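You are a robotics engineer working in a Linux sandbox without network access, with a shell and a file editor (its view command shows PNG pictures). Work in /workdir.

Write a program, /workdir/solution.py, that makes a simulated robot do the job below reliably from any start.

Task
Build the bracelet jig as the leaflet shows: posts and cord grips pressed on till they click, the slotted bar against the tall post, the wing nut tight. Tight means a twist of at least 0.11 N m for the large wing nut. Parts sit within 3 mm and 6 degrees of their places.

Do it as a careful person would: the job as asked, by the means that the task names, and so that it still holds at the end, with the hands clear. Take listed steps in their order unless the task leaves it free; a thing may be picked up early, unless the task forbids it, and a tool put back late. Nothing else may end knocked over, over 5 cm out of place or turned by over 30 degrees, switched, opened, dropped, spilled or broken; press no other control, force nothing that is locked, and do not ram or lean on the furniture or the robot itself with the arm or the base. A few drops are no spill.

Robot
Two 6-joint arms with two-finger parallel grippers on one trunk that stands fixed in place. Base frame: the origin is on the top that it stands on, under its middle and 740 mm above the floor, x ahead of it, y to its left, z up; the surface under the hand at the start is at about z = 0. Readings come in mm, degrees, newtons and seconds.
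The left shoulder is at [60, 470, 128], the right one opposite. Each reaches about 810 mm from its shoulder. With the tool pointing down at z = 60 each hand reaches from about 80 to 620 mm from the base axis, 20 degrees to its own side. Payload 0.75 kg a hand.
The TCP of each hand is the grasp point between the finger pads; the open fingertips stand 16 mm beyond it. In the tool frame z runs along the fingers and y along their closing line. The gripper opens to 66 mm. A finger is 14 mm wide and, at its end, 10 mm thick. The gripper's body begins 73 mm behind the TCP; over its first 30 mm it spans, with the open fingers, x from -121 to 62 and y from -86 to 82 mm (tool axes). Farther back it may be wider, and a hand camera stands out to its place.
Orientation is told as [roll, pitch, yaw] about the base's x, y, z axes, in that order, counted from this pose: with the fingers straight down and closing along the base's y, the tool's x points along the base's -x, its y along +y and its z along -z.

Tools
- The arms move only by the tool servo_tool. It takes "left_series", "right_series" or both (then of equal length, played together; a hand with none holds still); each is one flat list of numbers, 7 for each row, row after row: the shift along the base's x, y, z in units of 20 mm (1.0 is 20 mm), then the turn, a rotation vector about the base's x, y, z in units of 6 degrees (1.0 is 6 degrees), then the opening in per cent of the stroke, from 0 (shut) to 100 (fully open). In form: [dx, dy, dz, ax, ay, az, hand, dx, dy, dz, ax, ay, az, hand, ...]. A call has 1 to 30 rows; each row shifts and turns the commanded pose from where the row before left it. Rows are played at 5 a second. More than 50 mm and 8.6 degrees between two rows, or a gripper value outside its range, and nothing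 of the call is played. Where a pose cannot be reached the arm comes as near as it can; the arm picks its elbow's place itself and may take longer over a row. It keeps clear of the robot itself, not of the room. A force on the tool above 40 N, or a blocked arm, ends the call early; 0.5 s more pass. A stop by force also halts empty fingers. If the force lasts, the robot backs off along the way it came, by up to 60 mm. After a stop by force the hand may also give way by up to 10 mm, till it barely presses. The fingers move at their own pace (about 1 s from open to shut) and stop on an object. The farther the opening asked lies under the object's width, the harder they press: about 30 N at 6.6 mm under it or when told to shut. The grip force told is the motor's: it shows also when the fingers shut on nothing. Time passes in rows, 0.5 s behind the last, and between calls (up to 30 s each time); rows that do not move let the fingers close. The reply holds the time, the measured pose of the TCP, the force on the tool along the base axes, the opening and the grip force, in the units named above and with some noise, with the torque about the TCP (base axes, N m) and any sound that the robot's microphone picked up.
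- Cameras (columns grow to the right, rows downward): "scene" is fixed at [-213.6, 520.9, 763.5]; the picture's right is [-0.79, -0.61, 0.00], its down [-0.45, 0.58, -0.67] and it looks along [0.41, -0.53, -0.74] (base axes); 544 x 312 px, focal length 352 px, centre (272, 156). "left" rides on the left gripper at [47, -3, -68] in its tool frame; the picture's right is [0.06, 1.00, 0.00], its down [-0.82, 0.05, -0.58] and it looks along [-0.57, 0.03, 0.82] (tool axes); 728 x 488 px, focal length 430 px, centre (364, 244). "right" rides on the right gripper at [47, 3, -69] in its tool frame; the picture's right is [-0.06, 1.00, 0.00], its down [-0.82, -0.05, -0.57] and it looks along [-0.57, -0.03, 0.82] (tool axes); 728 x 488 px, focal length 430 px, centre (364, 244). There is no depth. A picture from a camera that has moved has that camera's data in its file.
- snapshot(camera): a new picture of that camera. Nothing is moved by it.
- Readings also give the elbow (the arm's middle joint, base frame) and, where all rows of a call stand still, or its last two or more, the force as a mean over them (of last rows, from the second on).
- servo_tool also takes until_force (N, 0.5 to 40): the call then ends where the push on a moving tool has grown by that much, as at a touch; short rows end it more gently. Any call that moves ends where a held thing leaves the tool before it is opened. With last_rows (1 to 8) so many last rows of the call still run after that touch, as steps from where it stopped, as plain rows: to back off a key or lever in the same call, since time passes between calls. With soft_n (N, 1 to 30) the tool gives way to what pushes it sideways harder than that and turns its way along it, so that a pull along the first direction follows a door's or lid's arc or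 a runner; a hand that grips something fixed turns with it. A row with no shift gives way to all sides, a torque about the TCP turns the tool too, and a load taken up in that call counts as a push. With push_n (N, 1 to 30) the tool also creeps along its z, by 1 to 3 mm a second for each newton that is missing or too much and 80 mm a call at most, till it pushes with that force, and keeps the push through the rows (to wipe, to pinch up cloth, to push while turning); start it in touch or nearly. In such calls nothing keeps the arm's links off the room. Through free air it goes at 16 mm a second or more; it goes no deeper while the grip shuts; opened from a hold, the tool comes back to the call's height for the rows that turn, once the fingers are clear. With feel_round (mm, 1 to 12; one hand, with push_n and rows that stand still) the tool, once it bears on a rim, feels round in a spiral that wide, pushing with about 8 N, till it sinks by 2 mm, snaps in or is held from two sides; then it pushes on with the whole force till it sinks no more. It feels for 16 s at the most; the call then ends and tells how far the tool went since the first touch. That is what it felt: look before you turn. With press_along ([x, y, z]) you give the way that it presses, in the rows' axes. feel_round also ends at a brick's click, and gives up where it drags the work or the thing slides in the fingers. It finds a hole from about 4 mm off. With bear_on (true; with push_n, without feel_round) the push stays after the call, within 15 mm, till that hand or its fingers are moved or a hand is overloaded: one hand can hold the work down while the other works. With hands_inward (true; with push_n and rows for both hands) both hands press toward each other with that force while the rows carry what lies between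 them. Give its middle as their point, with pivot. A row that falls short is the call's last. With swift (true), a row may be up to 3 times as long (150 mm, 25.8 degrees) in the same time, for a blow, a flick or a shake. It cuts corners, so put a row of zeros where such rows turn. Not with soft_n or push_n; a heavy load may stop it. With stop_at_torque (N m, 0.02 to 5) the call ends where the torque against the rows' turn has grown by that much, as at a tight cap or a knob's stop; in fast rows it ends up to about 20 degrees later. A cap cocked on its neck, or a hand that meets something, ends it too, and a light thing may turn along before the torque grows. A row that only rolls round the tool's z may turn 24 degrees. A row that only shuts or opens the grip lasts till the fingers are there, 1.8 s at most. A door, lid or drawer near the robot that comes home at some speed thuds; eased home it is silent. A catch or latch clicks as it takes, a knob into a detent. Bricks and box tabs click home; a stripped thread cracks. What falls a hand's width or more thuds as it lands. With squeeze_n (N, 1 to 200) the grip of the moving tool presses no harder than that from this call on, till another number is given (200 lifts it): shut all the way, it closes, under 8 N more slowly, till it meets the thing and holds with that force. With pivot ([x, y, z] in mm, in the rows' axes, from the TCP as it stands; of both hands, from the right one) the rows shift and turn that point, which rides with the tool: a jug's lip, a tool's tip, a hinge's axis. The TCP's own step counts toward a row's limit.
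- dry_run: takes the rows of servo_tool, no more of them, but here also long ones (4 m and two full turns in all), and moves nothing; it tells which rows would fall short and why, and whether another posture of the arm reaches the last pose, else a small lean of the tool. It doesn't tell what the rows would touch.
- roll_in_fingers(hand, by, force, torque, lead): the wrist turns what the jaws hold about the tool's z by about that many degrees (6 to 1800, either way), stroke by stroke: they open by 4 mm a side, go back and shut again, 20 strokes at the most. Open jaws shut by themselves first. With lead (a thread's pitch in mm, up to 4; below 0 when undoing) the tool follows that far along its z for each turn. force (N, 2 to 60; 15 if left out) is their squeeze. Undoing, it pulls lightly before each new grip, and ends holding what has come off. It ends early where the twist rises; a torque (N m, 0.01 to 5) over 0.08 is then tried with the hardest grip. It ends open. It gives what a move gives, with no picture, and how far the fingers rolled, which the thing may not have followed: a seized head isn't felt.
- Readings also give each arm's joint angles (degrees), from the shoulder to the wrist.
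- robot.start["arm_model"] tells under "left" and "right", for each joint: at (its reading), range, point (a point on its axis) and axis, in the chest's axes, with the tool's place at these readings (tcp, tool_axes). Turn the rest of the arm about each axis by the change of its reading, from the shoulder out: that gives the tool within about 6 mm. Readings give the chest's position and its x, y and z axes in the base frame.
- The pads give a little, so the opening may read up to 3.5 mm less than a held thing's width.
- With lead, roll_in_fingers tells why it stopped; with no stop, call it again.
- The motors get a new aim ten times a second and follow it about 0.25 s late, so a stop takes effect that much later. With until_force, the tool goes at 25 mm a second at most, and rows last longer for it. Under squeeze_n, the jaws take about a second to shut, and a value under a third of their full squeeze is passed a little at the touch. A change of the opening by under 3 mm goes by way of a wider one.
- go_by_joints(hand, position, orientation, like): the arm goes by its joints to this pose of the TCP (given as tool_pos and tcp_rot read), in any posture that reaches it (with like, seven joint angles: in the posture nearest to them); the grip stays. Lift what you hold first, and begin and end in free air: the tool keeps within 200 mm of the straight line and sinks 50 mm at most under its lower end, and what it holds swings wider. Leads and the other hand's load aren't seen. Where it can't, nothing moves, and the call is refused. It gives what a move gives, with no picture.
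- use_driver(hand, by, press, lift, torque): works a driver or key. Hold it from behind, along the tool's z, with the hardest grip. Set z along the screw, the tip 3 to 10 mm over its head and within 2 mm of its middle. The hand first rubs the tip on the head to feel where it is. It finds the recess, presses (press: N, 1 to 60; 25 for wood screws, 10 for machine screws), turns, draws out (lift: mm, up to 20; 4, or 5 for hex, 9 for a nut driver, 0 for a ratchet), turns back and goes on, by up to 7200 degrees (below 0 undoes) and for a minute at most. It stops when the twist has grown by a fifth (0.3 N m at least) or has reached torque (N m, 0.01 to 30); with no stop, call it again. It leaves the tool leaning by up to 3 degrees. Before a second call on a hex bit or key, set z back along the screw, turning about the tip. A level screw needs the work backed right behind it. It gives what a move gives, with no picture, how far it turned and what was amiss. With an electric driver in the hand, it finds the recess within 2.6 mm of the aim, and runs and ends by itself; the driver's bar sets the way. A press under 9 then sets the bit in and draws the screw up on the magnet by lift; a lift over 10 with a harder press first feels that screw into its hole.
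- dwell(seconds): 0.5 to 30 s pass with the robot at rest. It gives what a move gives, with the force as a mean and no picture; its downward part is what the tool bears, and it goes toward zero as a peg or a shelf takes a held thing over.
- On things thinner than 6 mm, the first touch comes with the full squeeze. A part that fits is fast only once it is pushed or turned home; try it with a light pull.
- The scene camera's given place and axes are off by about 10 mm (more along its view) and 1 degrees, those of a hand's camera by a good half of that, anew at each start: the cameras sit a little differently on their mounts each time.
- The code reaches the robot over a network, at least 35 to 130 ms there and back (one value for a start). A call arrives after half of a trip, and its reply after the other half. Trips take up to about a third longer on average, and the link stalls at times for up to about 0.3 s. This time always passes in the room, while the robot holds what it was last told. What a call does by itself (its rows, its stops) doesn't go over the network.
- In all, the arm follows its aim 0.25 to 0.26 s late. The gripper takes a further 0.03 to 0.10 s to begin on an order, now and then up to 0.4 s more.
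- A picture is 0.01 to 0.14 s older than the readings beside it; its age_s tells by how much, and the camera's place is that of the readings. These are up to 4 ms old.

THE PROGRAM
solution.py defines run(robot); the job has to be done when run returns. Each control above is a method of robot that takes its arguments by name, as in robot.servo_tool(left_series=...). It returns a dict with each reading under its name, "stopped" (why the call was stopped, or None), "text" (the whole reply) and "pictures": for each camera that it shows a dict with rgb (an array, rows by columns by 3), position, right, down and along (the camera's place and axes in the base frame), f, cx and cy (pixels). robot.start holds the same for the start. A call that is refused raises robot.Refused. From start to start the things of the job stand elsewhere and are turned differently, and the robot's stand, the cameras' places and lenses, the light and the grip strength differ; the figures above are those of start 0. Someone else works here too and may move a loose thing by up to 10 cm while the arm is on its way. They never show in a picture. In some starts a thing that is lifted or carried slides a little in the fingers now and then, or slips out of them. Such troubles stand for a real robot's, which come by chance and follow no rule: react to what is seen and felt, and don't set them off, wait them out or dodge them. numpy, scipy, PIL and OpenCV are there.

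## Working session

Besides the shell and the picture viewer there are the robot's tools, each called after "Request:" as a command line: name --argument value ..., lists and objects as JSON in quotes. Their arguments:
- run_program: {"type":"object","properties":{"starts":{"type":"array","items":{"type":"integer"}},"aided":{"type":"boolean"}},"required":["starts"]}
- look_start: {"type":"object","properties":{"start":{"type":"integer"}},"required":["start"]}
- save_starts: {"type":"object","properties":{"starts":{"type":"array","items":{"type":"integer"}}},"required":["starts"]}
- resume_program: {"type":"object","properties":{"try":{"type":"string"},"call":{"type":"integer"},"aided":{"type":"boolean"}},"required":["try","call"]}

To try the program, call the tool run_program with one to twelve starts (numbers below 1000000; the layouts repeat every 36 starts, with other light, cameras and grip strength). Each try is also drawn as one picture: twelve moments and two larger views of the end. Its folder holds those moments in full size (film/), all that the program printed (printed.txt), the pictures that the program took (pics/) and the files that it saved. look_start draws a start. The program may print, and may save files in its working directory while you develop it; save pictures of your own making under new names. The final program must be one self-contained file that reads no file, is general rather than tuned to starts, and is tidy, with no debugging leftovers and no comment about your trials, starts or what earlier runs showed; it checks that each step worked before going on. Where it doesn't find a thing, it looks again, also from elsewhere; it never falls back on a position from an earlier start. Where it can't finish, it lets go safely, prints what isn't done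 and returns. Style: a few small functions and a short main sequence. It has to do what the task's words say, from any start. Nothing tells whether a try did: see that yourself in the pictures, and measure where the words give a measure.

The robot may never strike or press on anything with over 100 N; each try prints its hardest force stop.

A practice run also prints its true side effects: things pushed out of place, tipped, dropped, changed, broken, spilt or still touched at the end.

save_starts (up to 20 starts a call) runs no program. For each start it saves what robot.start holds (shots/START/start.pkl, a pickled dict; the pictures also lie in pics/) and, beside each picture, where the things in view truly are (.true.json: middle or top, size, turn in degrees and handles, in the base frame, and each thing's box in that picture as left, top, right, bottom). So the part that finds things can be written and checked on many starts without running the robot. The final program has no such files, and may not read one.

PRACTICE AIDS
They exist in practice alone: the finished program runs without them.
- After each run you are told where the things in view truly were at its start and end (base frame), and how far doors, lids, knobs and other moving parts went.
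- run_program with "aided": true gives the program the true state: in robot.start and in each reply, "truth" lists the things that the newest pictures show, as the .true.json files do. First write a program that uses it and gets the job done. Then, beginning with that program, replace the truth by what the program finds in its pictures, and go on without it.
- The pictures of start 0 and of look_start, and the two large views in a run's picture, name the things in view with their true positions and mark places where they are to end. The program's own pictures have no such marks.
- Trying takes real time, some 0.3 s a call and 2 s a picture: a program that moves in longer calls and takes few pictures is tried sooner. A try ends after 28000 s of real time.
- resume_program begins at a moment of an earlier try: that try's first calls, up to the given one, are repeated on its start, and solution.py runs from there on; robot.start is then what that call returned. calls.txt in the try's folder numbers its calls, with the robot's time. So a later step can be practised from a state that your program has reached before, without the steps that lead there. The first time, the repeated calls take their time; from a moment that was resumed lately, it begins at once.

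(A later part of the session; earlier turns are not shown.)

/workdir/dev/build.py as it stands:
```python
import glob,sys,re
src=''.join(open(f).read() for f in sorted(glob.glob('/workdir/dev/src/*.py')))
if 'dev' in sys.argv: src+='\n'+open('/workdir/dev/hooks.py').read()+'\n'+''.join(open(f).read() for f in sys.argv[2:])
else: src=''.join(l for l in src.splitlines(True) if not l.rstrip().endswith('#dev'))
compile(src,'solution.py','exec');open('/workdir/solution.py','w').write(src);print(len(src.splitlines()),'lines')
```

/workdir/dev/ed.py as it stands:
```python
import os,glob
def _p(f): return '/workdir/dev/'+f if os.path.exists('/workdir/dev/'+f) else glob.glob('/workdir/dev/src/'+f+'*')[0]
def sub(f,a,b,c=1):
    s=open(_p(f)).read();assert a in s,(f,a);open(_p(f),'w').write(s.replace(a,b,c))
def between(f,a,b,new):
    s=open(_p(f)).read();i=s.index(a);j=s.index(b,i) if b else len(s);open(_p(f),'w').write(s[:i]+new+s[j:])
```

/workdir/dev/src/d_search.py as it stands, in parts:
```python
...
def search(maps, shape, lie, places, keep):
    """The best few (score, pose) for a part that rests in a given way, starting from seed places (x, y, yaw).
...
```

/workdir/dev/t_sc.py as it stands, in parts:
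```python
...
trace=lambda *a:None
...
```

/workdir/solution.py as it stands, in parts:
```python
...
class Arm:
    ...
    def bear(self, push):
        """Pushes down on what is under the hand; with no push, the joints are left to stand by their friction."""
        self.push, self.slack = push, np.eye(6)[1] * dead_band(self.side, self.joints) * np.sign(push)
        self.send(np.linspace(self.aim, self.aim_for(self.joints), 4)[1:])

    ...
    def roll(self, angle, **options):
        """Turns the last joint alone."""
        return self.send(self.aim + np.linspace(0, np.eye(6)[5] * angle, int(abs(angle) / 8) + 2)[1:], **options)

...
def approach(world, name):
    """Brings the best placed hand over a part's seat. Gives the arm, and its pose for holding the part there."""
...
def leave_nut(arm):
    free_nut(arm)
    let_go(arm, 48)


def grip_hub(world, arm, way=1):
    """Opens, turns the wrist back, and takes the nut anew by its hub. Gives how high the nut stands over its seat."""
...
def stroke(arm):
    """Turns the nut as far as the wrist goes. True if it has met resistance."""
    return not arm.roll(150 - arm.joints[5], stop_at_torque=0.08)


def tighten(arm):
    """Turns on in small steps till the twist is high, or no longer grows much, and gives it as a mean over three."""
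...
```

```bash
cd /workdir/dev; cat > t_tw.py <<'EOF'
import glob,re,sys
for d in sorted(sum([glob.glob(f'/workdir/runs/{p}*') for p in sys.argv[1:]],[])):
    try: T=open(d+'/trace.txt').read().split('\n')
    except: continue
    yaw=None
    for i,l in enumerate(T):
        if 'SEATED wing' in l: y=l.split('[')[-1].strip(']').split();yaw=float(y[5])%180;h=float(y[2])
        if '] hub' in l: ih=i
        if '] twists' in l:
            z=[float(re.search(r'-> \[.*?, .*?, (.*?)\]',x)[1]) for x in T[ih-1:i] if '->' in x]
            F=[float(re.search(r'F\[.*?, .*?, (.*?)\]',x)[1]) for x in T[ih-1:i] if '->' in x]
            w=[float(re.search(r' w(\S+)',x)[1]) for x in T[ih-1:i] if '->' in x]
            tw=[round(float(x)*100) for x in l.split('[')[2].split(']')[0].split()][2:]
            print(d[14:].replace('start',''),f'y{yaw:.0f} h{h:.1f} sink{z[0]-z[-1]:.1f} F{F[-1]:.0f} w{w[0]}>{w[-1]}',*tw)
EOF
python3 t_tw.py 078 084 085 086
```

```text
078_337 y161 h-0.3 sink1.1 F20 w10.9>11.0 8 16 2 -3 -4 5 5 5 14 26 17 30 37
078_338 y37 h-1.0 sink1.3 F20 w10.7>10.9 12 7 6 11 1 5 2 13 15 13 17 21 16 19 20 22 23 30 28
078_340 y164 h0.1 sink4.9 F21 w11.2>11.6 1 -2 -4 -3 -9 -2 4 2 1 3 10 12 5 11 8 9 12 19 14
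078_340 y122 h-0.1 sink4.5 F20 w11.3>11.7 2 3 0 -5 -9 0 14 11 8 14 10 13 13 12 12 22 16 19 13
078_340 y82 h0.1 sink5.5 F18 w11.0>11.7 3 -3 0 1 1 -7 2 5 7 5 6 10 5 9 11 13 14 6 15
078_340 y46 h0.1 sink4.9 F18 w11.3>11.7 3 0 -6 -8 -2 7 10 12 12 14 12 11 14 17 15 18 15 15 14
078_340 y8 h0.3 sink5.6 F20 w11.1>12.0 5 -2 -1 -7 -5 -1 -1 6 13 12 19 18 15 10 17 16 19 19 20
078_340 y157 h0.2 sink4.2 F18 w11.3>11.9 0 0 -1 -6 6 11 18 17 27 32 41
078_343 y18 h-0.5 sink5.3 F19 w11.1>11.2 -6 -5 -7 -7 -10 -4 0 11 8 8 6 7 8 7 9 11 6 3 13
078_343 y159 h0.2 sink3.8 F21 w10.6>11.9 2 -6 -4 -6 -6 -3 3 12 17 19 40 42
078_345 y62 h-0.7 sink3.2 F17 w11.0>12.2 -1 -6 -10 -5 -10 -5 1 11 14 19 25 27 34
078_347 y114 h-0.7 sink4.1 F22 w11.4>11.8 13 11 9 2 5 -3 6 9 15 15 17 7 8 11 11 10 7 17 16
078_347 y75 h-0.8 sink2.2 F26 w11.4>11.5 11 8 9 5 2 4 15 24 26 31
084_1004 y168 h-0.4 sink4.0 F17 w11.6>11.8 4 7 20 3 3 6 13 17 9 6 11 9 9 16 11 23 11 12 18
084_1004 y125 h-0.2 sink5.1 F17 w11.0>12.0 14 15 10 -1 -2 2 19 11 23 28 41
084_1019 y11 h-0.0 sink1.5 F23 w11.0>11.3 11 8 6 2 -2 10 12 16 25 22 21 27 24 32
084_1032 y170 h0.0 sink2.8 F23 w11.3>11.7 5 10 7 -1 -3 4 13 17 15 29 16 27 23 32
084_1056 y170 h-0.8 sink0.7 F22 w11.0>10.7 15 17 6 9 14 9 14 15 25 25 29 33
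084_342 y162 h-0.1 sink0.9 F22 w11.3>11.1 10 3 1 2 -5 -1 10 14 13 23 19 21 26 27 30
085_1011 y15 h-0.5 sink6.0 F18 w10.7>11.8 5 -4 2 -1 -6 -1 1 2 7 2 5 4 1 6 8 10 10 17 12
085_1011 y157 h-0.2 sink6.3 F20 w10.5>11.6 4 2 -2 -14 -6 -6 4 1 1 2 13 2 5 3 1 18 10 15 5
085_1011 y116 h-0.3 sink5.4 F17 w11.1>12.3 -1 1 -5 -8 -9 -2 1 9 18 18 36 38
085_1024 y164 h0.8 sink3.1 F19 w11.3>12.0 10 5 3 -8 -8 -1 7 10 10 17 15 25 21 28 27 28
085_361 y175 h0.4 sink2.0 F22 w10.7>10.4 19 18 11 10 3 15 14 16 16 15 19 23 27 33
085_364 y163 h-0.3 sink1.7 F25 w11.3>11.6 3 10 -1 -2 0 -4 12 15 7 18 19 17 30 28 31
085_367 y56 h-0.3 sink1.7 F21 w10.2>10.3 6 7 7 3 0 5 4 15 11 21 14 25 25 28 28
085_370 y177 h-0.5 sink1.7 F26 w10.9>10.5 9 12 7 6 7 5 19 12 14 18 22 21 32 28
085_373 y173 h0.4 sink3.5 F14 w11.4>12.3 7 8 -3 0 -8 -2 1 8 6 7 12 10 16 26 17 29 17 26 40
086_370 y174 h1.2 sink1.8 F26 w10.8>11.0 9 7 10 6 1 8 11 15 14 18 18 16 26 26 25 33
086_370 y167 h-0.3 sink1.5 F21 w10.8>11.0 11 14 9 8 5 8 11 13 21 17 22 25 26 27 31
086_376 y164 h-0.8 sink1.7 F21 w11.2>11.4 6 7 3 1 -1 3 6 17 18 20 19 21 29 27 33
086_376 y166 h0.2 sink2.0 F21 w10.4>10.6 10 9 -3 6 -4 0 7 11 16 18 21 26 18 28 34 31
086_379 y77 h1.4 sink2.2 F23 w10.9>11.4 4 5 3 -5 -1 2 5 8 10 17 15 22 25 23 26 31 33
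086_379 y70 h1.3 sink2.4 F23 w11.0>11.3 5 0 2 -2 -4 -2 2 15 20 13 18 19 26 26 27 32
086_382 y161 h-0.1 sink4.6 F18 w11.4>11.6 14 10 11 4 14 15 19 24 21 22 24 21 24
086_382 y161 h-0.5 sink5.1 F15 w10.9>12.2 12 10 11 7 7 5 14 19 21 29 24 39
086_385 y13 h-0.3 sink3.7 F18 w11.7>11.9 4 8 9 8 7 13 8 8 3 13 16 14 14 14 13 10 12 18 20
086_385 y152 h0.2 sink5.4 F15 w11.1>11.9 4 2 -1 -3 -5 8 3 5 4 6 5 10 11 11 9 9 14 10 9
086_385 y113 h-0.3 sink5.3 F16 w11.0>12.2 2 10 8 6 8 9 13 14 13 15 12 14 15 17 16 17 19 15 19
086_385 y76 h0.0 sink5.7 F14 w11.0>12.1 7 -5 -4 9 -1 9 4 17 16 8 18 17 18 20 19 6 12 23 12
086_385 y45 h-0.2 sink5.5 F15 w11.0>12.1 0 2 -10 2 1 6 16 9 19 6 14 23 15 18 15 15 23 18 15
086_385 y14 h-0.5 sink5.5 F16 w11.1>12.5 -4 2 0 0 8 3 7 20 17 21 19 17 26 37 36
086_385 y21 h0.7 sink5.5 F12 w11.2>12.0 9 1 1 -4 5 3 4 10 10 10 8 11 11 12 14 4 11 16 13
086_385 y160 h0.6 sink6.0 F10 w10.9>12.3 5 -1 -3 4 1 -2 6 17 26 25 27 4 11 0 5 6 7 13 8
```

```bash
cd /workdir/dev; cat src/j_fit.py
```

```text
# Fitting parts

def line_up(world, arm, seat, height, drop=0):
    """Brings the held part to a height over a seat in the base's frame, allowing for the arc of a dip by drop."""
    for looks in range(5):
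        look(world, arm, "base")
        goal = world.place("base") @ seat @ inv(arm.grip)
        lever = levers(arm.side, arm.joints, arm.grip)[1]
        hover = pose(lever / lever[2] * drop) @ lifted(goal, height)
        miss = gap(hover @ arm.grip, arm.tool() @ arm.grip)
        trace("miss", miss)  #dev
        if np.hypot(*miss[:2]) < 0.7 + 0.1 * looks and -2.5 < miss[2] < 3.5 and np.abs(miss[3:]).max() < 2:
            break
        arm.settle(hover, arm.grip)
        arm.bear(0)
    return goal


def carry_over(world, arm, seat, height):
    over = lifted(world.place("base") @ seat @ inv(arm.grip), height)
    if arm.held == "bar":
        over = min((over @ flat(0, y) for y in (-50, 50)),
                   key=lambda m: strain(arm.side, m) - min(clearance(world, m[None], hand_spheres(42)), 40) / 20)
    travel(world, arm, over)


def enter(world, name, entry, depth=2):
    """Fetches a part and lowers it till it has sunk below the tops of its pegs, which stand entry over the seat."""
    arm, seat = fetch(world, name, seats_for(world, name))
    carry_over(world, arm, seat, entry + 24)
    for x, y in (0, 0), (0, 0), (1.4, 0), (-1.4, 0), (0, 1.4), (0, -1.4), (0, 0):
        goal = line_up(world, arm, flat(x, y) @ seat, entry, 5)
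        for _ in range(2):
            arm.dip(((arm.tool() - goal) @ arm.grip)[2, 3] - entry + 5)
            height = ((arm.tool() - goal) @ arm.grip)[2, 3]
            trace("enter", name, ((arm.tool() - goal) @ arm.grip)[:3, 3])  #dev
            if height < entry - depth:
                arm.held = None
                world.join(name, seat)
                return arm, height
        arm.dip(-8)
        world.put("base", world.place("base"), 3)
    raise Trouble(f"the {name} did not go onto its seat")


def check_seat(world, arm, name):
    """Looks whether a part is on its seat and notes where it is. Gives its shift and turn from its place."""
    seat = seats_for(world, name)[0]
    starts, doubt = [world.seats.get(name, seat) if name == "bar" else seat], spread(2, 1.5, 1.5, 1.5, 1.5, 3)
    if name == "wing nut":
        starts = [world.seats.get(name, lifted(seat, 4)) @ flat(0, 0, 0, yaw) for yaw in range(0, 180, 20)]
        doubt = spread(0.3, 0.3, 2, 0.5, 0.5, 12)
    world.put("base", world.place("base"), 5)
    base = look(world, arm, "base")
    score, seen = world.sight_seated(name, base, starts, doubt) if base else (0, seat)
    miss = gap(seat, seen)
    trace("SEATED", name, score, miss)  #dev
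    if score < 0.65 or np.hypot(miss[0] * (name != "bar"), miss[1]) > 4 or miss[2] < -3.5:
        raise Trouble(f"the {name} is not on its seat")
    if name == "bar":
        seat = starts[0]
    elif name == "short post":
        seat = seat @ flat(*miss[:2], 0, miss[5])
    elif name == "wing nut":
        seat = seat @ flat(0, 0, max(miss[2], 0), yaw_of(seen))
    world.join(name, seat)
    return miss


def approach(world, name):
    """Brings the best placed hand over a part's seat. Gives the arm, and its pose for holding the part there."""
    seats = seats_for(world, name)
    costs = hold_costs(world, name, world.place("base") @ seats, True)
    seat, column = cheapest(costs)
    arm, k = hold_of(world, name, column)
    hold = seats[seat] @ GRASPS[name][k].tool
    if np.isinf(costs.min()):
        raise Trouble(f"the {name} on the jig is out of reach")
    take_turn(world, arm)
    arm.opening = min(GRASPS[name][k].width + 16, 66)
    travel(world, arm, lifted(world.place("base") @ hold, 45))
    return arm, hold


def take_hold(world, arm, hold):
    """Shuts the fingers on a part of the jig."""
    for height in 20, 0:
        arm.settle(lifted(world.place("base") @ hold, height), sideways=1, height=1.5)
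        if height:
            look(world, arm, "base")
    arm.clicks = 0
    arm.set_fingers(0)


def press(world, arm, name):
    """Presses harder and harder till the part clicks, and lets go of it."""
    for push in 14, 22, 30:
        arm.bear(push)
        trace("press", name, push, arm.clicks)  #dev
        if arm.clicks:
            world.clicked.add(name)
            break
    arm.bear(0)
    let_go(arm)


def press_on(world, name):
    """Presses a post onto its dowels, or a cord grip onto its post; with no click, takes it anew and presses again."""
    if name not in world.seats:
        arm, height = enter(world, name, 12 if "post" in name else 10)
        arm.slide(lifted(arm.tool(), -height), pace=3)
        press(world, arm, name)
        check_seat(world, arm, name)
    for _ in range(3):
        if name in world.clicked:
            return
        arm, hold = approach(world, name)
        take_hold(world, arm, lifted(hold, max(check_seat(world, arm, name)[2], 0)))
        press(world, arm, name)
        miss = check_seat(world, arm, name)
    if name not in world.clicked and miss[2] > 0.6:
        raise Trouble(f"the {name} does not click home")


def bar_gap(world, arm):
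    """Looks how far the bar stands off the tall post, by trying one gap after the other on the whole jig's outline."""
    view, place, scores = View(arm, *arm.snapshot()), world.place("base"), {}
    keep(world, arm, "base")  #dev
    doubt = world.doubt(view, place) + level_doubt(place, 5, 3, 0.3, 0.3)
    for space in 0, 1, 2, 3, 5, 7, 9, 12, 15:
        world.join("bar", SEATS["bar"] @ flat(space, 0))
        scores[space] = max(world.sight("base", view, place @ flat(x, 0), place, doubt, WIDE[k:]).score
                            for x, k in ((0, 1), (0, 3), (-space, 3)))
    space = max(scores, key=scores.get)
    trace("GAP", space, np.array(list(scores.values())))  #dev
    world.join("bar", SEATS["bar"] @ flat(space, 0))
    check_seat(world, arm, "bar")
    return space


def push_bar(world, allowed=1):
    """Till a look shows the bar against the tall post, takes hold of it and slides it there. Gives how often."""
    for pushes in range(4):
        if (space := bar_gap(world, approach(world, "short post")[0])) <= max(allowed, min(pushes, 2)):
            return pushes
        if "wing nut" in world.seats:
            slacken(world)
        arm, hold = approach(world, "bar")
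        take_hold(world, arm, lifted(hold, 1))
        arm.slide(pose(-(space + 4) * world.place("base")[:3, 0]) @ arm.tool(), pace=2)
        let_go(arm)
    raise Trouble("the bar does not go against the tall post")


def lay_bar(world, name):
    """Lays the bar over the two pins, a little off the tall post, and slides it up against that."""
    if name not in world.seats:
        arm, seat = fetch(world, name, seats_for(world, name) @ flat(5, 0))
        carry_over(world, arm, seat, 48)
        arm.slide(lifted(line_up(world, arm, seat, 28), 4), pace=3)
        look(world, arm, None)
        for height in 4, -1:
            arm.slide(world.place("base") @ seat @ pose((-8, 0, height)) @ inv(arm.grip), pace=2)
        world.join(name, SEATS[name])
        let_go(arm)
    push_bar(world)


def lay_washer(world, name):
    if name not in world.seats:
        arm, _ = enter(world, name, 13, 3)
        let_go(arm)
        check_seat(world, arm, name)


def free_nut(arm):
    """Opens the fingers, wide only once their tips are off the washer."""
    if arm.opening == 0:
        arm.bear(0)
        arm.set_fingers(arm.width + 6)
        arm.dip(-3)
    arm.set_fingers(48)


def leave_nut(arm):
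    free_nut(arm)
    let_go(arm, 48)


def grip_hub(world, arm, way=1):
    """Opens, turns the wrist back, and takes the nut anew by its hub. Gives how high the nut stands over its seat."""
    for _ in range(4):
        free_nut(arm)
        arm.roll(-50 * way - arm.joints[5])
        height = check_seat(world, arm, "wing nut")[2]
        goals = [world.place("base") @ world.seats["wing nut"] @ flat(0, 0, 0, flip) @ HUB for flip in (0, 180)]
        goal = min(goals, key=lambda m: abs(arm.joints_at(m)[5] + 65 * way))
        arm.roll(arm.joints_at(goal)[5] - arm.joints[5])
        far = (arm.tool() - goal)[2, 3] > 15
        arm.settle(lifted(goal, 5 * far), pose((0, 0, 10)), sideways=1, height=1.6)
        if not far:
            arm.set_fingers(0)
            trace("hub", arm.width, gap(goal, arm.tool()))  #dev
            if 8 < arm.width < 16:
                arm.bear(10)
                if (goal - arm.tool())[2, 3] < 3.5:
                    return height
    raise Trouble("the fingers miss the nut's hub")


def stroke(arm):
    """Turns the nut as far as the wrist goes. True if it has met resistance."""
    return not arm.roll(150 - arm.joints[5], stop_at_torque=0.08)


def tighten(arm):
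    """Turns on in small steps till the twist is high, or no longer grows much, and gives it as a mean over three."""
    arm.bear(16)
    twists, means = [0, 0], [0]
    while len(means) < 20 and means[-1] < 0.27 and sum(mean > 0.2 for mean in means) < 5:
        arm.roll(3.5)
        twists.append(arm.twist())
        means.append(np.mean(twists[-3:]))
    trace("twists", np.array(twists), max(means))  #dev
    return max(means)


def run_down(world, arm):
    """Turns the nut down till it is about to clamp the bar."""
    for _ in range(24):
        height = grip_hub(world, arm)
        stroke(arm)
        if height < 2.6:
            return leave_nut(arm)
    raise Trouble("the wing nut does not go down")


def clamp(world):
    """Turns the nut till it bears on the washer, and then tight."""
    (arm, _), down = approach(world, "wing nut"), False
    for _ in range(16):
        height = grip_hub(world, arm)
        if not down:
            down = stroke(arm)
        elif (twist := tighten(arm)) > 0.21 and height < 2.5:
            return leave_nut(arm)
        else:
            down = twist > 0.13
    raise Trouble("the wing nut does not get tight")


def slacken(world):
    """Turns the nut back, if it is so low that it may clamp the bar."""
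    arm, _ = approach(world, "wing nut")
    for _ in range(2):
        if grip_hub(world, arm, -1) > 1.3:
            break
        arm.bear(16)
        arm.roll(-150 - arm.joints[5])
    leave_nut(arm)


def screw_on(world, name):
    """Starts the nut by its wings, then turns it by its hub till it is tight with the bar still against the post."""
    if name in world.seats:
        arm, _ = approach(world, name)
    else:
        arm, height = enter(world, name, 10, 2.2)
        world.join(name, lifted(SEATS[name], height))
        arm.dip(max(height - 4, 1))
        arm.bear(8)
        arm.roll(min(90, 160 - arm.joints[5]), stop_at_torque=0.1)
    run_down(world, arm)
    push_bar(world)
    for allowed in 1, 2, 2, 2:
        clamp(world)
        if not push_bar(world, allowed):
            return
    raise Trouble("the bar does not stay against the tall post")


# The job

STEPS = {"tall post": press_on, "bar": lay_bar, "washer": lay_washer, "wing nut": screw_on,
         "short post": press_on, "red grip": press_on, "green grip": press_on}


def rise(arm):
    """Lets go and draws the hand up; where the arm cannot go that way, outward, or else a little toward its home."""
    ways = (lambda: let_go(arm, 48 if arm.width < 16 else None), lambda: arm.slide(lifted(outward(arm.tool(), 40), 20)),
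            lambda: arm.play(swing(arm, arm.tool(), arm.home)[1:4]))
    arm.bear(0)
    for way in ways:
        with contextlib.suppress(Trouble):
            return way()


def free_hands(world):
    """After a mishap: puts back what a hand still holds and draws the hands up."""
    for arm in world.arms:
        if arm.held and arm.width > 1.5:
            try:
                arm.slide(lifted(arm.tool(), 15))
                travel(world, arm, lifted(arm.origin @ inv(arm.grip), 30))
                name = arm.held
                set_down(arm, arm.origin)
                world.put(name, arm.origin, 15)
            except Trouble as trouble:
                print(trouble)
        if arm.tool()[2, 3] < 150 or arm.held:
            rise(arm)
        arm.set_fingers(66)


def take_stock(world):
    """Finds the loose parts. One that was last in a hand is looked for on its seat first."""
    doubtful = [name for name in STEPS if name in world.handled and name not in [*world.now, *world.done]]
    for name in set(doubtful) - {"bar"}:
        world.join(name, None)
    survey(world, [name for name in LOOSE if name not in world.done + doubtful])
    for name in doubtful:
        try:
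            check_seat(world, approach(world, name)[0], name)
        except Trouble:
            world.join(name, None)
            survey(world, [name])


def build(world):
    """Takes up the job from where it stands."""
    free_hands(world)
    take_stock(world)
    checkpoint(world)  #dev
    right_base(world)
    place_base(world, [name for name in STEPS if name not in world.done])
    for name, step in STEPS.items():
        if name not in world.done:
            step(world, name)
            world.done.append(name)
            checkpoint(world)  #dev


def withdraw(world):
    free_hands(world)
    for arm in world.arms:
        park(world, arm)


def attempt(task, world, times):
    """Tries a task till it ends without trouble."""
    for _ in range(times):
        try:
            return task(world)
        except Exception as trouble:
            trace("TROUBLE", trouble if isinstance(trouble, Trouble) else __import__("traceback").format_exc())  #dev
            print(trouble)


def run(robot):
    robot = SPY[0] = Spy(robot)  #dev
    world = World([Arm(robot, side) for side in SIDES])
    attempt(build, world, 16)
    attempt(withdraw, world, 3)
    left = [name for name in STEPS if name not in world.done]
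    print("Not done: " + ", ".join(left) if left else "The jig is built.")
```

```bash
cd /workdir/dev; cat t_tw.py; python3 t_tw.py 085 086 | cut -c1-260
```

```text
import glob,re,sys
for d in sorted(sum([glob.glob(f'/workdir/runs/{p}*') for p in sys.argv[1:]],[])):
    try: T=open(d+'/trace.txt').read().split('\n')
    except: continue
    yaw=None
    for i,l in enumerate(T):
        if 'SEATED wing' in l: y=l.split('[')[-1].strip(']').split();yaw=float(y[5])%180;h=float(y[2])
        if '] hub' in l: ih=i
        if '] twists' in l:
            z=[float(re.search(r'-> \[.*?, .*?, (.*?)\]',x)[1]) for x in T[ih-1:i] if '->' in x]
            F=[float(re.search(r'F\[.*?, .*?, (.*?)\]',x)[1]) for x in T[ih-1:i] if '->' in x]
            w=[float(re.search(r' w(\S+)',x)[1]) for x in T[ih-1:i] if '->' in x]
            tw=[round(float(x)*100) for x in l.split('[')[2].split(']')[0].split()][2:]
            print(d[14:].replace('start',''),f'y{yaw:.0f} h{h:.1f} sink{z[0]-z[-1]:.1f} F{F[-1]:.0f} w{w[0]}>{w[-1]}',*tw)
085_1011 y15 h-0.5 sink6.0 F18 w10.7>11.8 5 -4 2 -1 -6 -1 1 2 7 2 5 4 1 6 8 10 10 17 12
085_1011 y157 h-0.2 sink6.3 F20 w10.5>11.6 4 2 -2 -14 -6 -6 4 1 1 2 13 2 5 3 1 18 10 15 5
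085_1011 y116 h-0.3 sink5.4 F17 w11.1>12.3 -1 1 -5 -8 -9 -2 1 9 18 18 36 38
085_1024 y164 h0.8 sink3.1 F19 w11.3>12.0 10 5 3 -8 -8 -1 7 10 10 17 15 25 21 28 27 28
085_361 y175 h0.4 sink2.0 F22 w10.7>10.4 19 18 11 10 3 15 14 16 16 15 19 23 27 33
085_364 y163 h-0.3 sink1.7 F25 w11.3>11.6 3 10 -1 -2 0 -4 12 15 7 18 19 17 30 28 31
085_367 y56 h-0.3 sink1.7 F21 w10.2>10.3 6 7 7 3 0 5 4 15 11 21 14 25 25 28 28
085_370 y177 h-0.5 sink1.7 F26 w10.9>10.5 9 12 7 6 7 5 19 12 14 18 22 21 32 28
085_373 y173 h0.4 sink3.5 F14 w11.4>12.3 7 8 -3 0 -8 -2 1 8 6 7 12 10 16 26 17 29 17 26 40
086_370 y174 h1.2 sink1.8 F26 w10.8>11.0 9 7 10 6 1 8 11 15 14 18 18 16 26 26 25 33
086_370 y167 h-0.3 sink1.5 F21 w10.8>11.0 11 14 9 8 5 8 11 13 21 17 22 25 26 27 31
086_376 y164 h-0.8 sink1.7 F21 w11.2>11.4 6 7 3 1 -1 3 6 17 18 20 19 21 29 27 33
086_376 y166 h0.2 sink2.0 F21 w10.4>10.6 10 9 -3 6 -4 0 7 11 16 18 21 26 18 28 34 31
086_379 y77 h1.4 sink2.2 F23 w10.9>11.4 4 5 3 -5 -1 2 5 8 10 17 15 22 25 23 26 31 33
086_379 y70 h1.3 sink2.4 F23 w11.0>11.3 5 0 2 -2 -4 -2 2 15 20 13 18 19 26 26 27 32
086_382 y161 h-0.1 sink4.6 F18 w11.4>11.6 14 10 11 4 14 15 19 24 21 22 24 21 24
086_382 y161 h-0.5 sink5.1 F15 w10.9>12.2 12 10 11 7 7 5 14 19 21 29 24 39
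086_385 y13 h-0.3 sink3.7 F18 w11.7>11.9 4 8 9 8 7 13 8 8 3 13 16 14 14 14 13 10 12 18 20
086_385 y152 h0.2 sink5.4 F15 w11.1>11.9 4 2 -1 -3 -5 8 3 5 4 6 5 10 11 11 9 9 14 10 9
086_385 y113 h-0.3 sink5.3 F16 w11.0>12.2 2 10 8 6 8 9 13 14 13 15 12 14 15 17 16 17 19 15 19
086_385 y76 h0.0 sink5.7 F14 w11.0>12.1 7 -5 -4 9 -1 9 4 17 16 8 18 17 18 20 19 6 12 23 12
086_385 y45 h-0.2 sink5.5 F15 w11.0>12.1 0 2 -10 2 1 6 16 9 19 6 14 23 15 18 15 15 23 18 15
086_385 y14 h-0.5 sink5.5 F16 w11.1>12.5 -4 2 0 0 8 3 7 20 17 21 19 17 26 37 36
086_385 y21 h0.7 sink5.5 F12 w11.2>12.0 9 1 1 -4 5 3 4 10 10 10 8 11 11 12 14 4 11 16 13
086_385 y160 h0.6 sink6.0 F10 w10.9>12.3 5 -1 -3 4 1 -2 6 17 26 25 27 4 11 0 5 6 7 13 8
```

```bash
cd /workdir/dev; cat src/f_arm.py
```

```text
class Trouble(Exception):
    """A step did not go as planned."""


class Arm:
    """One arm. Its poses are true ones, in the base frame: the readings corrected by joint offsets and a skew."""

    def __init__(self, robot, side):
        self.robot, self.side, self.home = robot, side, flat(260, 470 * SIDES[side], 240) @ DOWN
        self.held = self.held_width = self.grip = self.origin = self.table_colour = None
        self.opening, self.clicks = 66, 0
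        self.offsets, self.skew, self.slack, self.push, self.moves = np.zeros(6), np.eye(4), np.zeros(6), 0, 0
        self.note(robot.start)
        self.aim = self.aim_for(self.joints)
        self.hand_eye = inv(told_pose(robot.start["pictures"][side])) @ chain(side, self.joints)[-1]

    def note(self, reply):
        self.reply, self.width = reply, reply[self.side + "_grip_width"]
        reading = pose(reply[self.side + "_tool_pos"])
        reading[:3, :3] = Rotation.from_euler("xyz", reply[self.side + "_tcp_rot"], degrees=True).as_matrix()
        self.joints = joints_for(self.side, reading @ DOWN)

    def tool(self, joints=None):
        return chain(self.side, (self.joints if joints is None else joints) + self.offsets)[-1] @ self.skew

    def camera(self, joints=None):
        return self.tool(joints) @ inv(self.hand_eye)

    def joints_at(self, tool):
        return joints_for(self.side, tool @ inv(self.skew)) - self.offsets

    def aim_for(self, joints):
        """Where the soft joints must be aimed to stand there against friction, their weight and the push."""
        give = np.degrees(levers(self.side, joints)[:, 2]) * (SAG - self.push / STIFFNESS) / 1000
        return joints + give + self.slack

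    def send(self, aims, **options):
        """Aims the joints at one set of angles after the other and lets them come to rest. False if stopped short."""
        knots = [chain(self.side, aim)[-1] for aim in [self.aim, *aims, *[aims[-1]] * 4]]
        path = knots[:1] + through(knots, 48, 8.4)
        rows = [[*(b - a)[:3, 3] / 20, *turn_of(b @ inv(a)) / 6, self.opening / 0.66] for a, b in zip(path, path[1:])]
        for first in range(0, len(rows), 30):
            series = np.ravel(rows[first:first + 30]).tolist()
            self.note(self.robot.servo_tool(**{self.side + "_series": series}, **options))
            self.clicks += len(re.findall("heard.*(?:snap|click)", self.reply["text"]))
            if why := self.reply["stopped"] or "short by" in self.reply["text"] and "out of reach":
                self.push, self.slack, self.moves = 0, np.zeros(6), 0
                self.aim = self.aim_for(self.joints)
                miss = gap(chain(self.side, self.aim)[-1], path[-1])
                if "torque grew" in why or why == "out of reach" and np.abs(miss).max() < 5:
                    return False
                raise Trouble(f"the {self.side} arm was stopped: {why}")
        self.aim = aims[-1]
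        return True

    def play(self, tools):
        """Moves through these poses, one a row. A stop leaves the aim in doubt, so each move after it refines that."""
        joints, aims = self.joints, []
        self.moves += 1
        self.aim = self.aim - np.clip(self.aim - self.aim_for(joints), -1.5, 1.5) / min(self.moves + 1, 15)
        error = np.clip(self.aim - self.aim_for(joints), -0.8, 0.8)
        for tool, self.push in zip(tools, np.linspace(self.push, 0, len(tools) + 1)[1:]):
            before, joints = joints, self.joints_at(tool)
            band = dead_band(self.side, joints)
            self.slack = np.clip(self.slack + 5 * (joints - before), -band, band)
            aims.append(self.aim_for(joints) + error)
        self.send(aims)

    def slide(self, goal, pace=20):
        """Moves in a straight line, at most pace mm a row."""
        self.play(line(self.tool(), goal, pace))

    def bear(self, push):
        """Pushes down on what is under the hand; with no push, the joints are left to stand by their friction."""
        self.push, self.slack = push, np.eye(6)[1] * dead_band(self.side, self.joints) * np.sign(push)
        self.send(np.linspace(self.aim, self.aim_for(self.joints), 4)[1:])

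    def dip(self, depth):
        """Lowers the hand by the shoulder alone, so that the play of the other joints cannot lead it astray."""
        turn = np.eye(6)[1] * depth / -levers(self.side, self.joints)[1, 2]
        self.slack[1] = np.sign(depth) * dead_band(self.side, self.joints)[1]
        aim = np.where(turn, self.aim_for(self.joints + turn), self.aim)
        self.send(np.linspace(self.aim, aim, 6)[1:])

    def land(self):
        """Lowers the hand till it bears lightly on something."""
        for _ in range(9):
            height = self.tool()[2, 3]
            self.dip(4)
            if height - self.tool()[2, 3] < 1.2:
                break
        self.bear(0)

    def roll(self, angle, **options):
        """Turns the last joint alone."""
        return self.send(self.aim + np.linspace(0, np.eye(6)[5] * angle, int(abs(angle) / 8) + 2)[1:], **options)

    def settle(self, goal, point=pose(PINCH), sideways=0.7, height=2.5):
        """Brings a point of the tool near its goal: after wide misses from above, after small ones by two joints."""
        drops, step = [], gap(self.tool(), goal)
        if np.hypot(*step[:2]) > 12 or abs(step[5]) > 15:
            up, over = (lifted(m, max(goal[2, 3] + 45 - m[2, 3], 0)) for m in (self.tool(), goal))
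            self.play(line(self.tool(), up) + line(up, over))
        for _ in range(8):
            miss = ((goal - self.tool()) @ point)[:3, 3]
            drops.append(-miss[2])
            if len(drops) > 2 and min(drops[-3:]) > max(height, drops[-3] - 0.5):
                return self.bear(0)
            if abs(miss[2]) > height or np.hypot(*miss[:2]) > 4 or np.abs(gap(self.tool(), goal)[3:]).max() > 1.3:
                self.slide(goal)
            elif np.hypot(*miss[:2]) > sideways:
                joints = self.joints.copy()
                joints[[0, 4]] += np.linalg.solve(levers(self.side, joints, point)[[0, 4], :2].T, miss[:2])
                self.play([self.tool(joints)])
            else:
                return

    def set_fingers(self, opening):
        self.opening = min(opening, 66)
        self.send([self.aim])

    def twist(self):
        return self.reply[self.side + "_torque"][2]

    def snapshot(self):
        return self.joints, self.robot.snapshot(camera=self.side)["pictures"][self.side]

    def find_fingers(self, views):
        """Learns how the camera sits on the gripper from where the fingers show in its pictures."""
        doubt, tries = spread(8, 8, 8, 0.6, 0.6, 0.6), []
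        for view in views:
            tries += [fit(view, view.fingers, pose(shift) @ self.hand_eye, self.hand_eye, doubt, (), (60, *WIDE))
                      for shift in box(*[(0, -13, 13)] * 3)]
            m, support, _ = max(tries, key=lambda t: t[1])
            if support > 0.9:
                break
        trace("fingers", self.side, support, gap(self.hand_eye, m), len(tries))  #dev
        if support < 0.7:
            self.table_colour = None
            raise Trouble(f"the {self.side} camera does not show the fingers")
        self.hand_eye = m
```

```bash
cd /workdir/runs; ls -d 086*; grep -n "twists\|SEATED wing\|\] hub" 086*385/trace.txt | cut -c1-170 | tail -24
```

```text
086_start370
086_start376
086_start379
086_start382
086_start385
752:[534] SEATED wing nut 0.84 [  -0.31   -0.08   -0.47    0.06    0.4  -166.37]
758:[539] hub 11.1 [ 0.15 -0.02  0.11 -0.27 -0.06 -0.  ]
776:[556] twists [ 0.    0.   -0.04  0.02  0.    0.    0.08  0.03  0.07  0.2   0.17  0.21  0.19  0.17  0.26  0.37  0.36] 0.33
794:[570] SEATED wing nut 0.84 [   0.01   -0.13    0.69   -0.13    0.01 -177.29]
801:[576] SEATED wing nut 0.84 [   0.     -0.07    0.5    -0.03   -0.12 -177.53]
809:[583] hub 10.9 [ 1.01  0.8  -0.68 -0.08  0.19  0.21]
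868:[626] SEATED wing nut 0.84 [  -0.38   -0.1     0.92    0.43    0.08 -176.82]
875:[630] SEATED wing nut 0.86 [  -0.07   -0.13    0.54    0.05   -0.07 -177.04]
882:[636] SEATED wing nut 0.83 [  -0.15    0.04   -0.12   -0.25   -0.18 -176.89]
886:[639] hub 10.7 [-0.18  0.   -1.18 -0.04 -0.12 -0.23]
905:[654] SEATED wing nut 0.85 [  -0.39   -0.13    0.11    0.29   -0.17 -177.16]
911:[659] SEATED wing nut 0.85 [  -0.04   -0.01    0.06    0.3     0.07 -177.02]
917:[664] hub 11.5 [ 0.55 -1.22  1.15  0.03  0.35  0.24]
928:[674] SEATED wing nut 0.85 [  -0.38   -0.24   -0.3     0.41    0.51 -179.95]
932:[677] hub 11.3 [0.25 0.46 0.79 0.71 0.62 0.5 ]
963:[703] SEATED wing nut 0.87 [   0.35   -0.13    0.89    0.09   -0.13 -173.14]
969:[708] SEATED wing nut 0.84 [ 0.45 -0.09  0.68 -0.03 -0.24  6.78]
975:[713] hub 11.1 [-0.98  1.15 -0.2  -0.43 -0.3   0.19]
984:[721] SEATED wing nut 0.84 [ 0.5  -0.18  0.68  0.09 -0.33 21.15]
988:[724] hub 11.2 [ 0.08  0.51  0.23 -0.11  0.09  0.09]
1010:[745] twists [ 0.    0.    0.09  0.01  0.01 -0.04  0.05  0.03  0.04  0.1   0.1   0.1   0.08  0.11  0.11  0.12  0.14  0.04  0.11  0.16  0.13] 0.13
1017:[751] SEATED wing nut 0.8 [  0.6    0.03   0.58   0.27   0.02 160.1 ]
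1023:[756] hub 10.9 [-0.74  0.84 -0.26 -0.42  0.19 -0.26]
1045:[777] twists [ 0.    0.    0.05 -0.01 -0.03  0.04  0.01 -0.02  0.06  0.17  0.26  0.25  0.27  0.04  0.11  0.    0.05  0.06  0.07  0.13  0.08] 0.26
```

```bash
cd /workdir/runs; sed -n 1017,1060p 086*385/trace.txt | cut -c1-230; grep -n "^77[0-9]\|^76[0-9]" 086*385/calls.txt | cut -c1-200 | head -20
```

```text
[751] SEATED wing nut 0.8 [  0.6    0.03   0.58   0.27   0.02 160.1 ]
   #752 servo r n10 d[-0.  0.  0.]  -> [129.5, -170.6, 61.4] [-0.6, 0.1, 173.8] F[0.3, 5.7, -2.1] Tz-0.01 w47.7 
   #753 servo r n5 d[1.9 0.7 4.3]  -> [131.3, -172.8, 63.1] [-0.1, 0.7, 174.5] F[-0.1, 0.7, -5.4] Tz-0.07 w47.7 
   #754 servo r n5 d[0.2 3.1 0.2]  -> [132.1, -169.0, 64.2] [-1.3, 1.0, 174.7] F[1.2, 4.8, -3.1] Tz0.04 w47.7 
   #755 servo r n5 d[-1.1 -3.2 -0.2]  -> [130.7, -171.1, 64.3] [-0.6, 0.8, 174.6] F[0.4, 2.8, -4.1] Tz0.06 w47.7 
   #756 servo r n5 d[-0.  0.  0.]  -> [130.5, -171.8, 64.7] [-0.4, 1.0, 174.6] F[0.9, 1.2, 0.3] Tz0.01 w10.9 
[756] hub 10.9 [-0.74  0.84 -0.26 -0.42  0.19 -0.26]
   #757 servo r n7 d[ -1.3  -6.  -12.3]  -> [130.1, -171.7, 64.4] [-0.3, 1.0, 174.8] F[-0.8, -4.1, 14.9] Tz0.0 w10.9 
   #758 servo r n7 d[-1.  -2.2 -4.1]  -> [130.4, -171.5, 63.9] [-0.2, 0.9, 174.7] F[-0.8, -6.6, 20.1] Tz-0.02 w11.3 
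   #759 servo r n5 d[ 0. -0.  0.]  -> [130.3, -171.5, 63.3] [-0.1, 0.8, 172.2] F[-0.8, -3.5, 19.0] Tz0.05 w11.3 
   #760 servo r n5 d[-0.  0.  0.]  -> [130.2, -171.3, 62.8] [-0.1, 1.0, 167.9] F[0.1, -2.2, 17.6] Tz-0.01 w11.4 
   #761 servo r n5 d[-0.  0.  0.]  -> [130.2, -171.2, 62.1] [-0.1, 0.9, 164.6] F[0.0, 1.2, 20.6] Tz-0.03 w11.4 
   #762 servo r n5 d[0. 0. 0.]  -> [130.2, -171.2, 61.9] [-0.2, 0.9, 161.0] F[0.4, 0.6, 17.7] Tz0.04 w11.4 
   #763 servo r n5 d[0. 0. 0.]  -> [130.2, -171.1, 61.6] [-0.2, 0.8, 157.3] F[0.2, 0.3, 17.8] Tz0.01 w11.3 
   #764 servo r n5 d[ 0.  0. -0.]  -> [130.3, -171.2, 60.8] [-0.2, 0.8, 153.9] F[0.1, 1.0, 14.6] Tz-0.02 w11.4 
   #765 servo r n5 d[-0.  0.  0.]  -> [130.3, -171.3, 60.3] [-0.1, 0.9, 150.9] F[-0.2, 1.0, 13.9] Tz0.06 w11.4 
   #766 servo r n5 d[-0.  0.  0.]  -> [130.3, -171.4, 60.0] [-0.1, 0.9, 148.1] F[0.2, 0.4, 11.6] Tz0.17 w11.5 
   #767 servo r n5 d[-0.  0.  0.]  -> [130.5, -171.5, 59.8] [-0.1, 0.9, 145.0] F[0.0, -1.3, 12.0] Tz0.26 w11.8 
   #768 servo r n5 d[0. 0. 0.]  -> [130.4, -171.5, 59.5] [-0.2, 0.9, 141.6] F[0.6, 0.2, 11.5] Tz0.25 w12.3 
   #769 servo r n5 d[0. 0. 0.]  -> [130.4, -171.7, 59.1] [-0.1, 1.0, 138.2] F[1.4, 0.8, 9.9] Tz0.27 w12.6 
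   #770 servo r n5 d[-0. -0.  0.]  -> [130.5, -172.1, 58.9] [-0.2, 1.1, 133.4] F[2.0, 5.5, 11.6] Tz0.04 w12.4 
   #771 servo r n5 d[ 0.  0. -0.]  -> [130.5, -172.1, 58.8] [-0.3, 1.0, 130.2] F[1.6, 6.0, 12.5] Tz0.11 w12.4 
   #772 servo r n5 d[-0.  0.  0.]  -> [130.5, -172.2, 58.8] [-0.4, 1.1, 126.1] F[1.1, 3.0, 12.2] Tz0.0 w12.4 
   #773 servo r n5 d[ 0. -0.  0.]  -> [130.5, -172.3, 58.8] [-0.4, 1.0, 122.9] F[1.7, 4.6, 12.0] Tz0.05 w12.4 
   #774 servo r n5 d[0. 0. 0.]  -> [130.5, -172.4, 58.8] [-0.6, 1.1, 119.3] F[1.5, 4.8, 11.9] Tz0.06 w12.3 
   #775 servo r n5 d[ 0. -0.  0.]  -> [130.5, -172.4, 58.7] [-0.6, 1.0, 115.5] F[1.3, 3.5, 12.8] Tz0.07 w12.3 
   #776 servo r n5 d[ 0. -0.  0.]  -> [130.5, -172.5, 58.7] [-0.6, 0.9, 112.7] F[1.9, 6.0, 13.7] Tz0.13 w12.3 
   #777 servo r n5 d[ 0. -0.  0.]  -> [130.5, -172.5, 58.7] [-0.7, 1.0, 109.0] F[0.6, -2.8, 9.9] Tz0.08 w12.3 
[777] twists [ 0.    0.    0.05 -0.01 -0.03  0.04  0.01 -0.02  0.06  0.17  0.26  0.25  0.27  0.04  0.11  0.    0.05  0.06  0.07  0.13  0.08] 0.26
   #778 servo r n7 d[2.  5.5 7. ]  -> [130.5, -172.5, 58.8] [-0.6, 1.0, 109.1] F[-0.5, -0.1, -0.7] Tz0.03 w12.3 
   #779 servo r n5 d[0. 0. 0.]  -> [130.5, -172.1, 58.8] [-0.7, 0.8, 109.1] F[0.0, 4.5, 0.8] Tz-0.03 w18.3 
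   #780 servo r n9 d[0.3 1.1 5.8]  -> [130.4, -172.1, 61.3] [-0.9, 0.6, 109.2] F[0.3, 5.7, -2.5] Tz0.02 w17.9 
   #781 servo r n5 d[ 0. -0. -0.]  -> [130.2, -172.1, 62.1] [-0.9, 0.5, 109.2] F[0.8, 4.5, -2.0] Tz0.03 w47.9 
   #782 servo r n5 d[ 0. -0. -0.]  -> [130.3, -172.1, 62.2] [-0.9, 0.4, 109.1] F[0.8, 3.5, -3.1] Tz0.02 w47.9 
   #783 servo r n7 d[ 0.   0.3 46.8]  -> [129.6, -173.7, 105.4] [-0.7, 0.9, 109.1] F[-0.7, 0.3, -5.4] Tz0.03 w47.9 
[783] travel right [ 181.6  -154.15  121.48] 18.0
   #784 servo r n8 d[53.5 22.  10.3]  -> [184.0, -151.0, 120.5] [-0.9, 0.2, 104.1] F[-1.6, -3.8, -1.5] Tz0.01 w34.1 
[785] GAP 0 [0.76 0.75 0.72 0.67 0.59 0.53 0.61 0.58 0.33]
[786] look base (array([0.76, 0.67]), array([ 0.39, -0.19, -0.72, -0.26, -0.39, -3.84]))
[786] SEATED bar 0.88 [ 0.03 -0.19  0.5  -0.01 -0.1  -0.06]
[786] CHECKPOINT [ 0.5  0.1 -0.4 -1.7  1.1  2.4 -0.1  0.  -0.1  0.4 -0.5  0.1] [-0.3 -0.3  0.1  0.4  0.9 -4.7 -0.2 -0.4  0.  -0.3 -0.5 -0.2]
[786] fetch short post 7.21
[786] via 4.7
[786] shift short post 36 [135. -30.   0.] 120.0 0.0
760:760 1774.0 s servo_tool
761:761 1775.6 s servo_tool
762:762 1777.2 s servo_tool
763:763 1778.8 s servo_tool
764:764 1780.4 s servo_tool
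765:765 1782.0 s servo_tool
766:766 1783.6 s servo_tool
767:767 1785.2 s servo_tool
768:768 1786.8 s servo_tool
769:769 1788.4 s servo_tool
770:770 1790.0 s servo_tool
771:771 1791.6 s servo_tool
772:772 1793.2 s servo_tool
773:773 1794.8 s servo_tool
774:774 1796.4 s servo_tool
775:775 1798.0 s servo_tool
776:776 1799.6 s servo_tool
777:777 1801.2 s servo_tool
778:778 1803.2 s servo_tool
779:779 1805.0 s servo_tool
```

```bash
cd /workdir/dev; cp -r src old/src_0530; cat > /tmp/e.py <<'EOF'
from ed import *
sub('j_','''    """Turns on in small steps till the twist is high, or no longer grows much, and gives it as a mean over three."""''',
'''    """Turns on in small steps till the twist is high, or no longer grows much. Gives the mean of its last three."""''')
sub('j_','''    trace("twists", np.array(twists), max(means))  #dev
    return max(means)''','''    trace("twists", np.array(twists), means[-1])  #dev
    return means[-1]''')
sub('j_','''    """Turns the nut till it bears on the washer, and then tight."""
    (arm, _), down = approach(world, "wing nut"), False
    for _ in range(16):
        height = grip_hub(world, arm)
        if not down:
            down = stroke(arm)
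        elif (twist := tighten(arm)) > 0.21 and height < 2.5:
            return leave_nut(arm)
        else:
            down = twist > 0.13
''','''    """Turns the nut tight. Friction adds to the twist read, so a middling one counts only when it keeps coming back."""
    (arm, _), down, enough = approach(world, "wing nut"), False, 0.27
    for _ in range(22):
        height = grip_hub(world, arm)
        if not down:
            down = stroke(arm)
        elif (twist := tighten(arm)) >= enough and height < 2.5:
            return leave_nut(arm)
        else:
            down, enough = twist > 0.12, enough - 0.02 * (0.19 < twist < enough)
''')
sub('j_','''    for _ in range(2):
        if grip_hub(world, arm, -1) > 1.3:
            break
        arm.bear(16)
        arm.roll(-150 - arm.joints[5])
''','''    for push, turn in (24, -30), (16, -220), (16, -220):
        if grip_hub(world, arm, -1) > 1.3:
            break
        arm.bear(push)
        arm.roll(max(turn, -150 - arm.joints[5]))
''')
EOF
PYTHONPATH=. python3 /tmp/e.py; cat x_gap.py; python3 build.py dev x_gap.py; awk 'length>120' ../solution.py | head
```

```text
def attempt(task,world,times):
    last=collections.Counter()
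    for _ in range(times+10):
        try: return task(world)
        except Exception as trouble:
            trace("TROUBLE", trouble if isinstance(trouble, Trouble) else __import__("traceback").format_exc());print(str(trouble)[:70])
            world.troubled=1;checkpoint(world);del world.troubled
            last[len(world.done)]+=1+2*('not found' in str(trouble) or 'no way' in str(trouble))
            if last[len(world.done)]>3 or 'no way' in str(trouble) or not isinstance(trouble,Trouble): return

_clamp=clamp
def clamp(world):
    if not world.__dict__.get('did'):
        world.did=1;arm,hold=approach(world,"bar");take_hold(world,arm,lifted(hold,1))
        arm.slide(pose(SHIFT(world)*world.place("base")[:3,0])@arm.tool(),pace=2);let_go(arm);trace('TEST SHIFT')
    _clamp(world)
SHIFT=lambda w:5+int(abs(w.place('base')[0,3]))%4
class Enough(BaseException): pass
def _stop(world,name): raise Enough
STEPS['red grip']=_stop
_at=attempt
def attempt(task,world,times):
    try: _at(task,world,times)
    except Enough: print('enough')
1867 lines
            trace("found", name, name in world.now and np.r_[world.place(name)[:3, 3], yaw_of(world.place(name)), tilt_of(world.place(name))], world.rated)  #dev
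        s.r=r;s.start=r.start;s.Refused=r.Refused;s.log=[];s.out=open('trace.txt','w');s.truth=r.start.get('truth');s.n=0
            s.log.append((name,k,{**rep,'pictures':{c:{a:b for a,b in p.items() if a!='rgb'} for c,p in rep.get('pictures',{}).items()}}))
                ex=[x for x in rep['text'].split('\n') if not x.startswith(('left_','right_','chest','time','left joints','right joints','stops so','truth'))]
                    s.out.write(f"   #{s.n} {name[:5]} {sd[0]} n{len(ser)} d{(ser[:,:3].sum(0)*20).round(1)} {({a:b for a,b in k.items() if 'series' not in a}) or ''} -> {rep[sd+'_tool_pos']} {rep[sd+'_tcp_rot']} F{rep[sd+'_contact_force']} Tz{rep[sd+'_torque'][2]} w{rep[sd+'_grip_width']} {' | '.join(ex)}\n");s.out.flush()
            cv2.line(im,tuple(p.astype(int).tolist()),tuple(q.astype(int).tolist()),[(255,0,255),(0,80,255),(0,255,255),(255,255,0)][k%4],1,cv2.LINE_AA,4)
        allp=np.vstack(allp)*sc;lo=np.maximum(allp.min(0)-25,0).astype(int);hi=(allp.max(0)+25).astype(int);im=im[lo[1]:hi[1],lo[0]:hi[0]]
    a=view.arm;B=[(world.shapes[name],seen.m if seen else inv(view.camera())@world.place(name))] if name in world.now else []
    cv2.imwrite(f'o{SPY[0].n:03d}.jpg',overlay(view,B,1,False,[(view.fingers,a.hand_eye)])[...,::-1],[cv2.IMWRITE_JPEG_QUALITY,92])
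    if SPY[0].truth: trace('   truth',' '.join(f"{t['name'][:12]}:{t['centre']}y{t['yaw']}t{t['tilt']}z{t['foot_top_z']}".replace('.0','').replace(' ','') for t in SPY[0].truth if any(k and (k.split()[-1] if 'post' not in k else k.split()[0]) in t['name'] for k in (name,a.held)) ))
```

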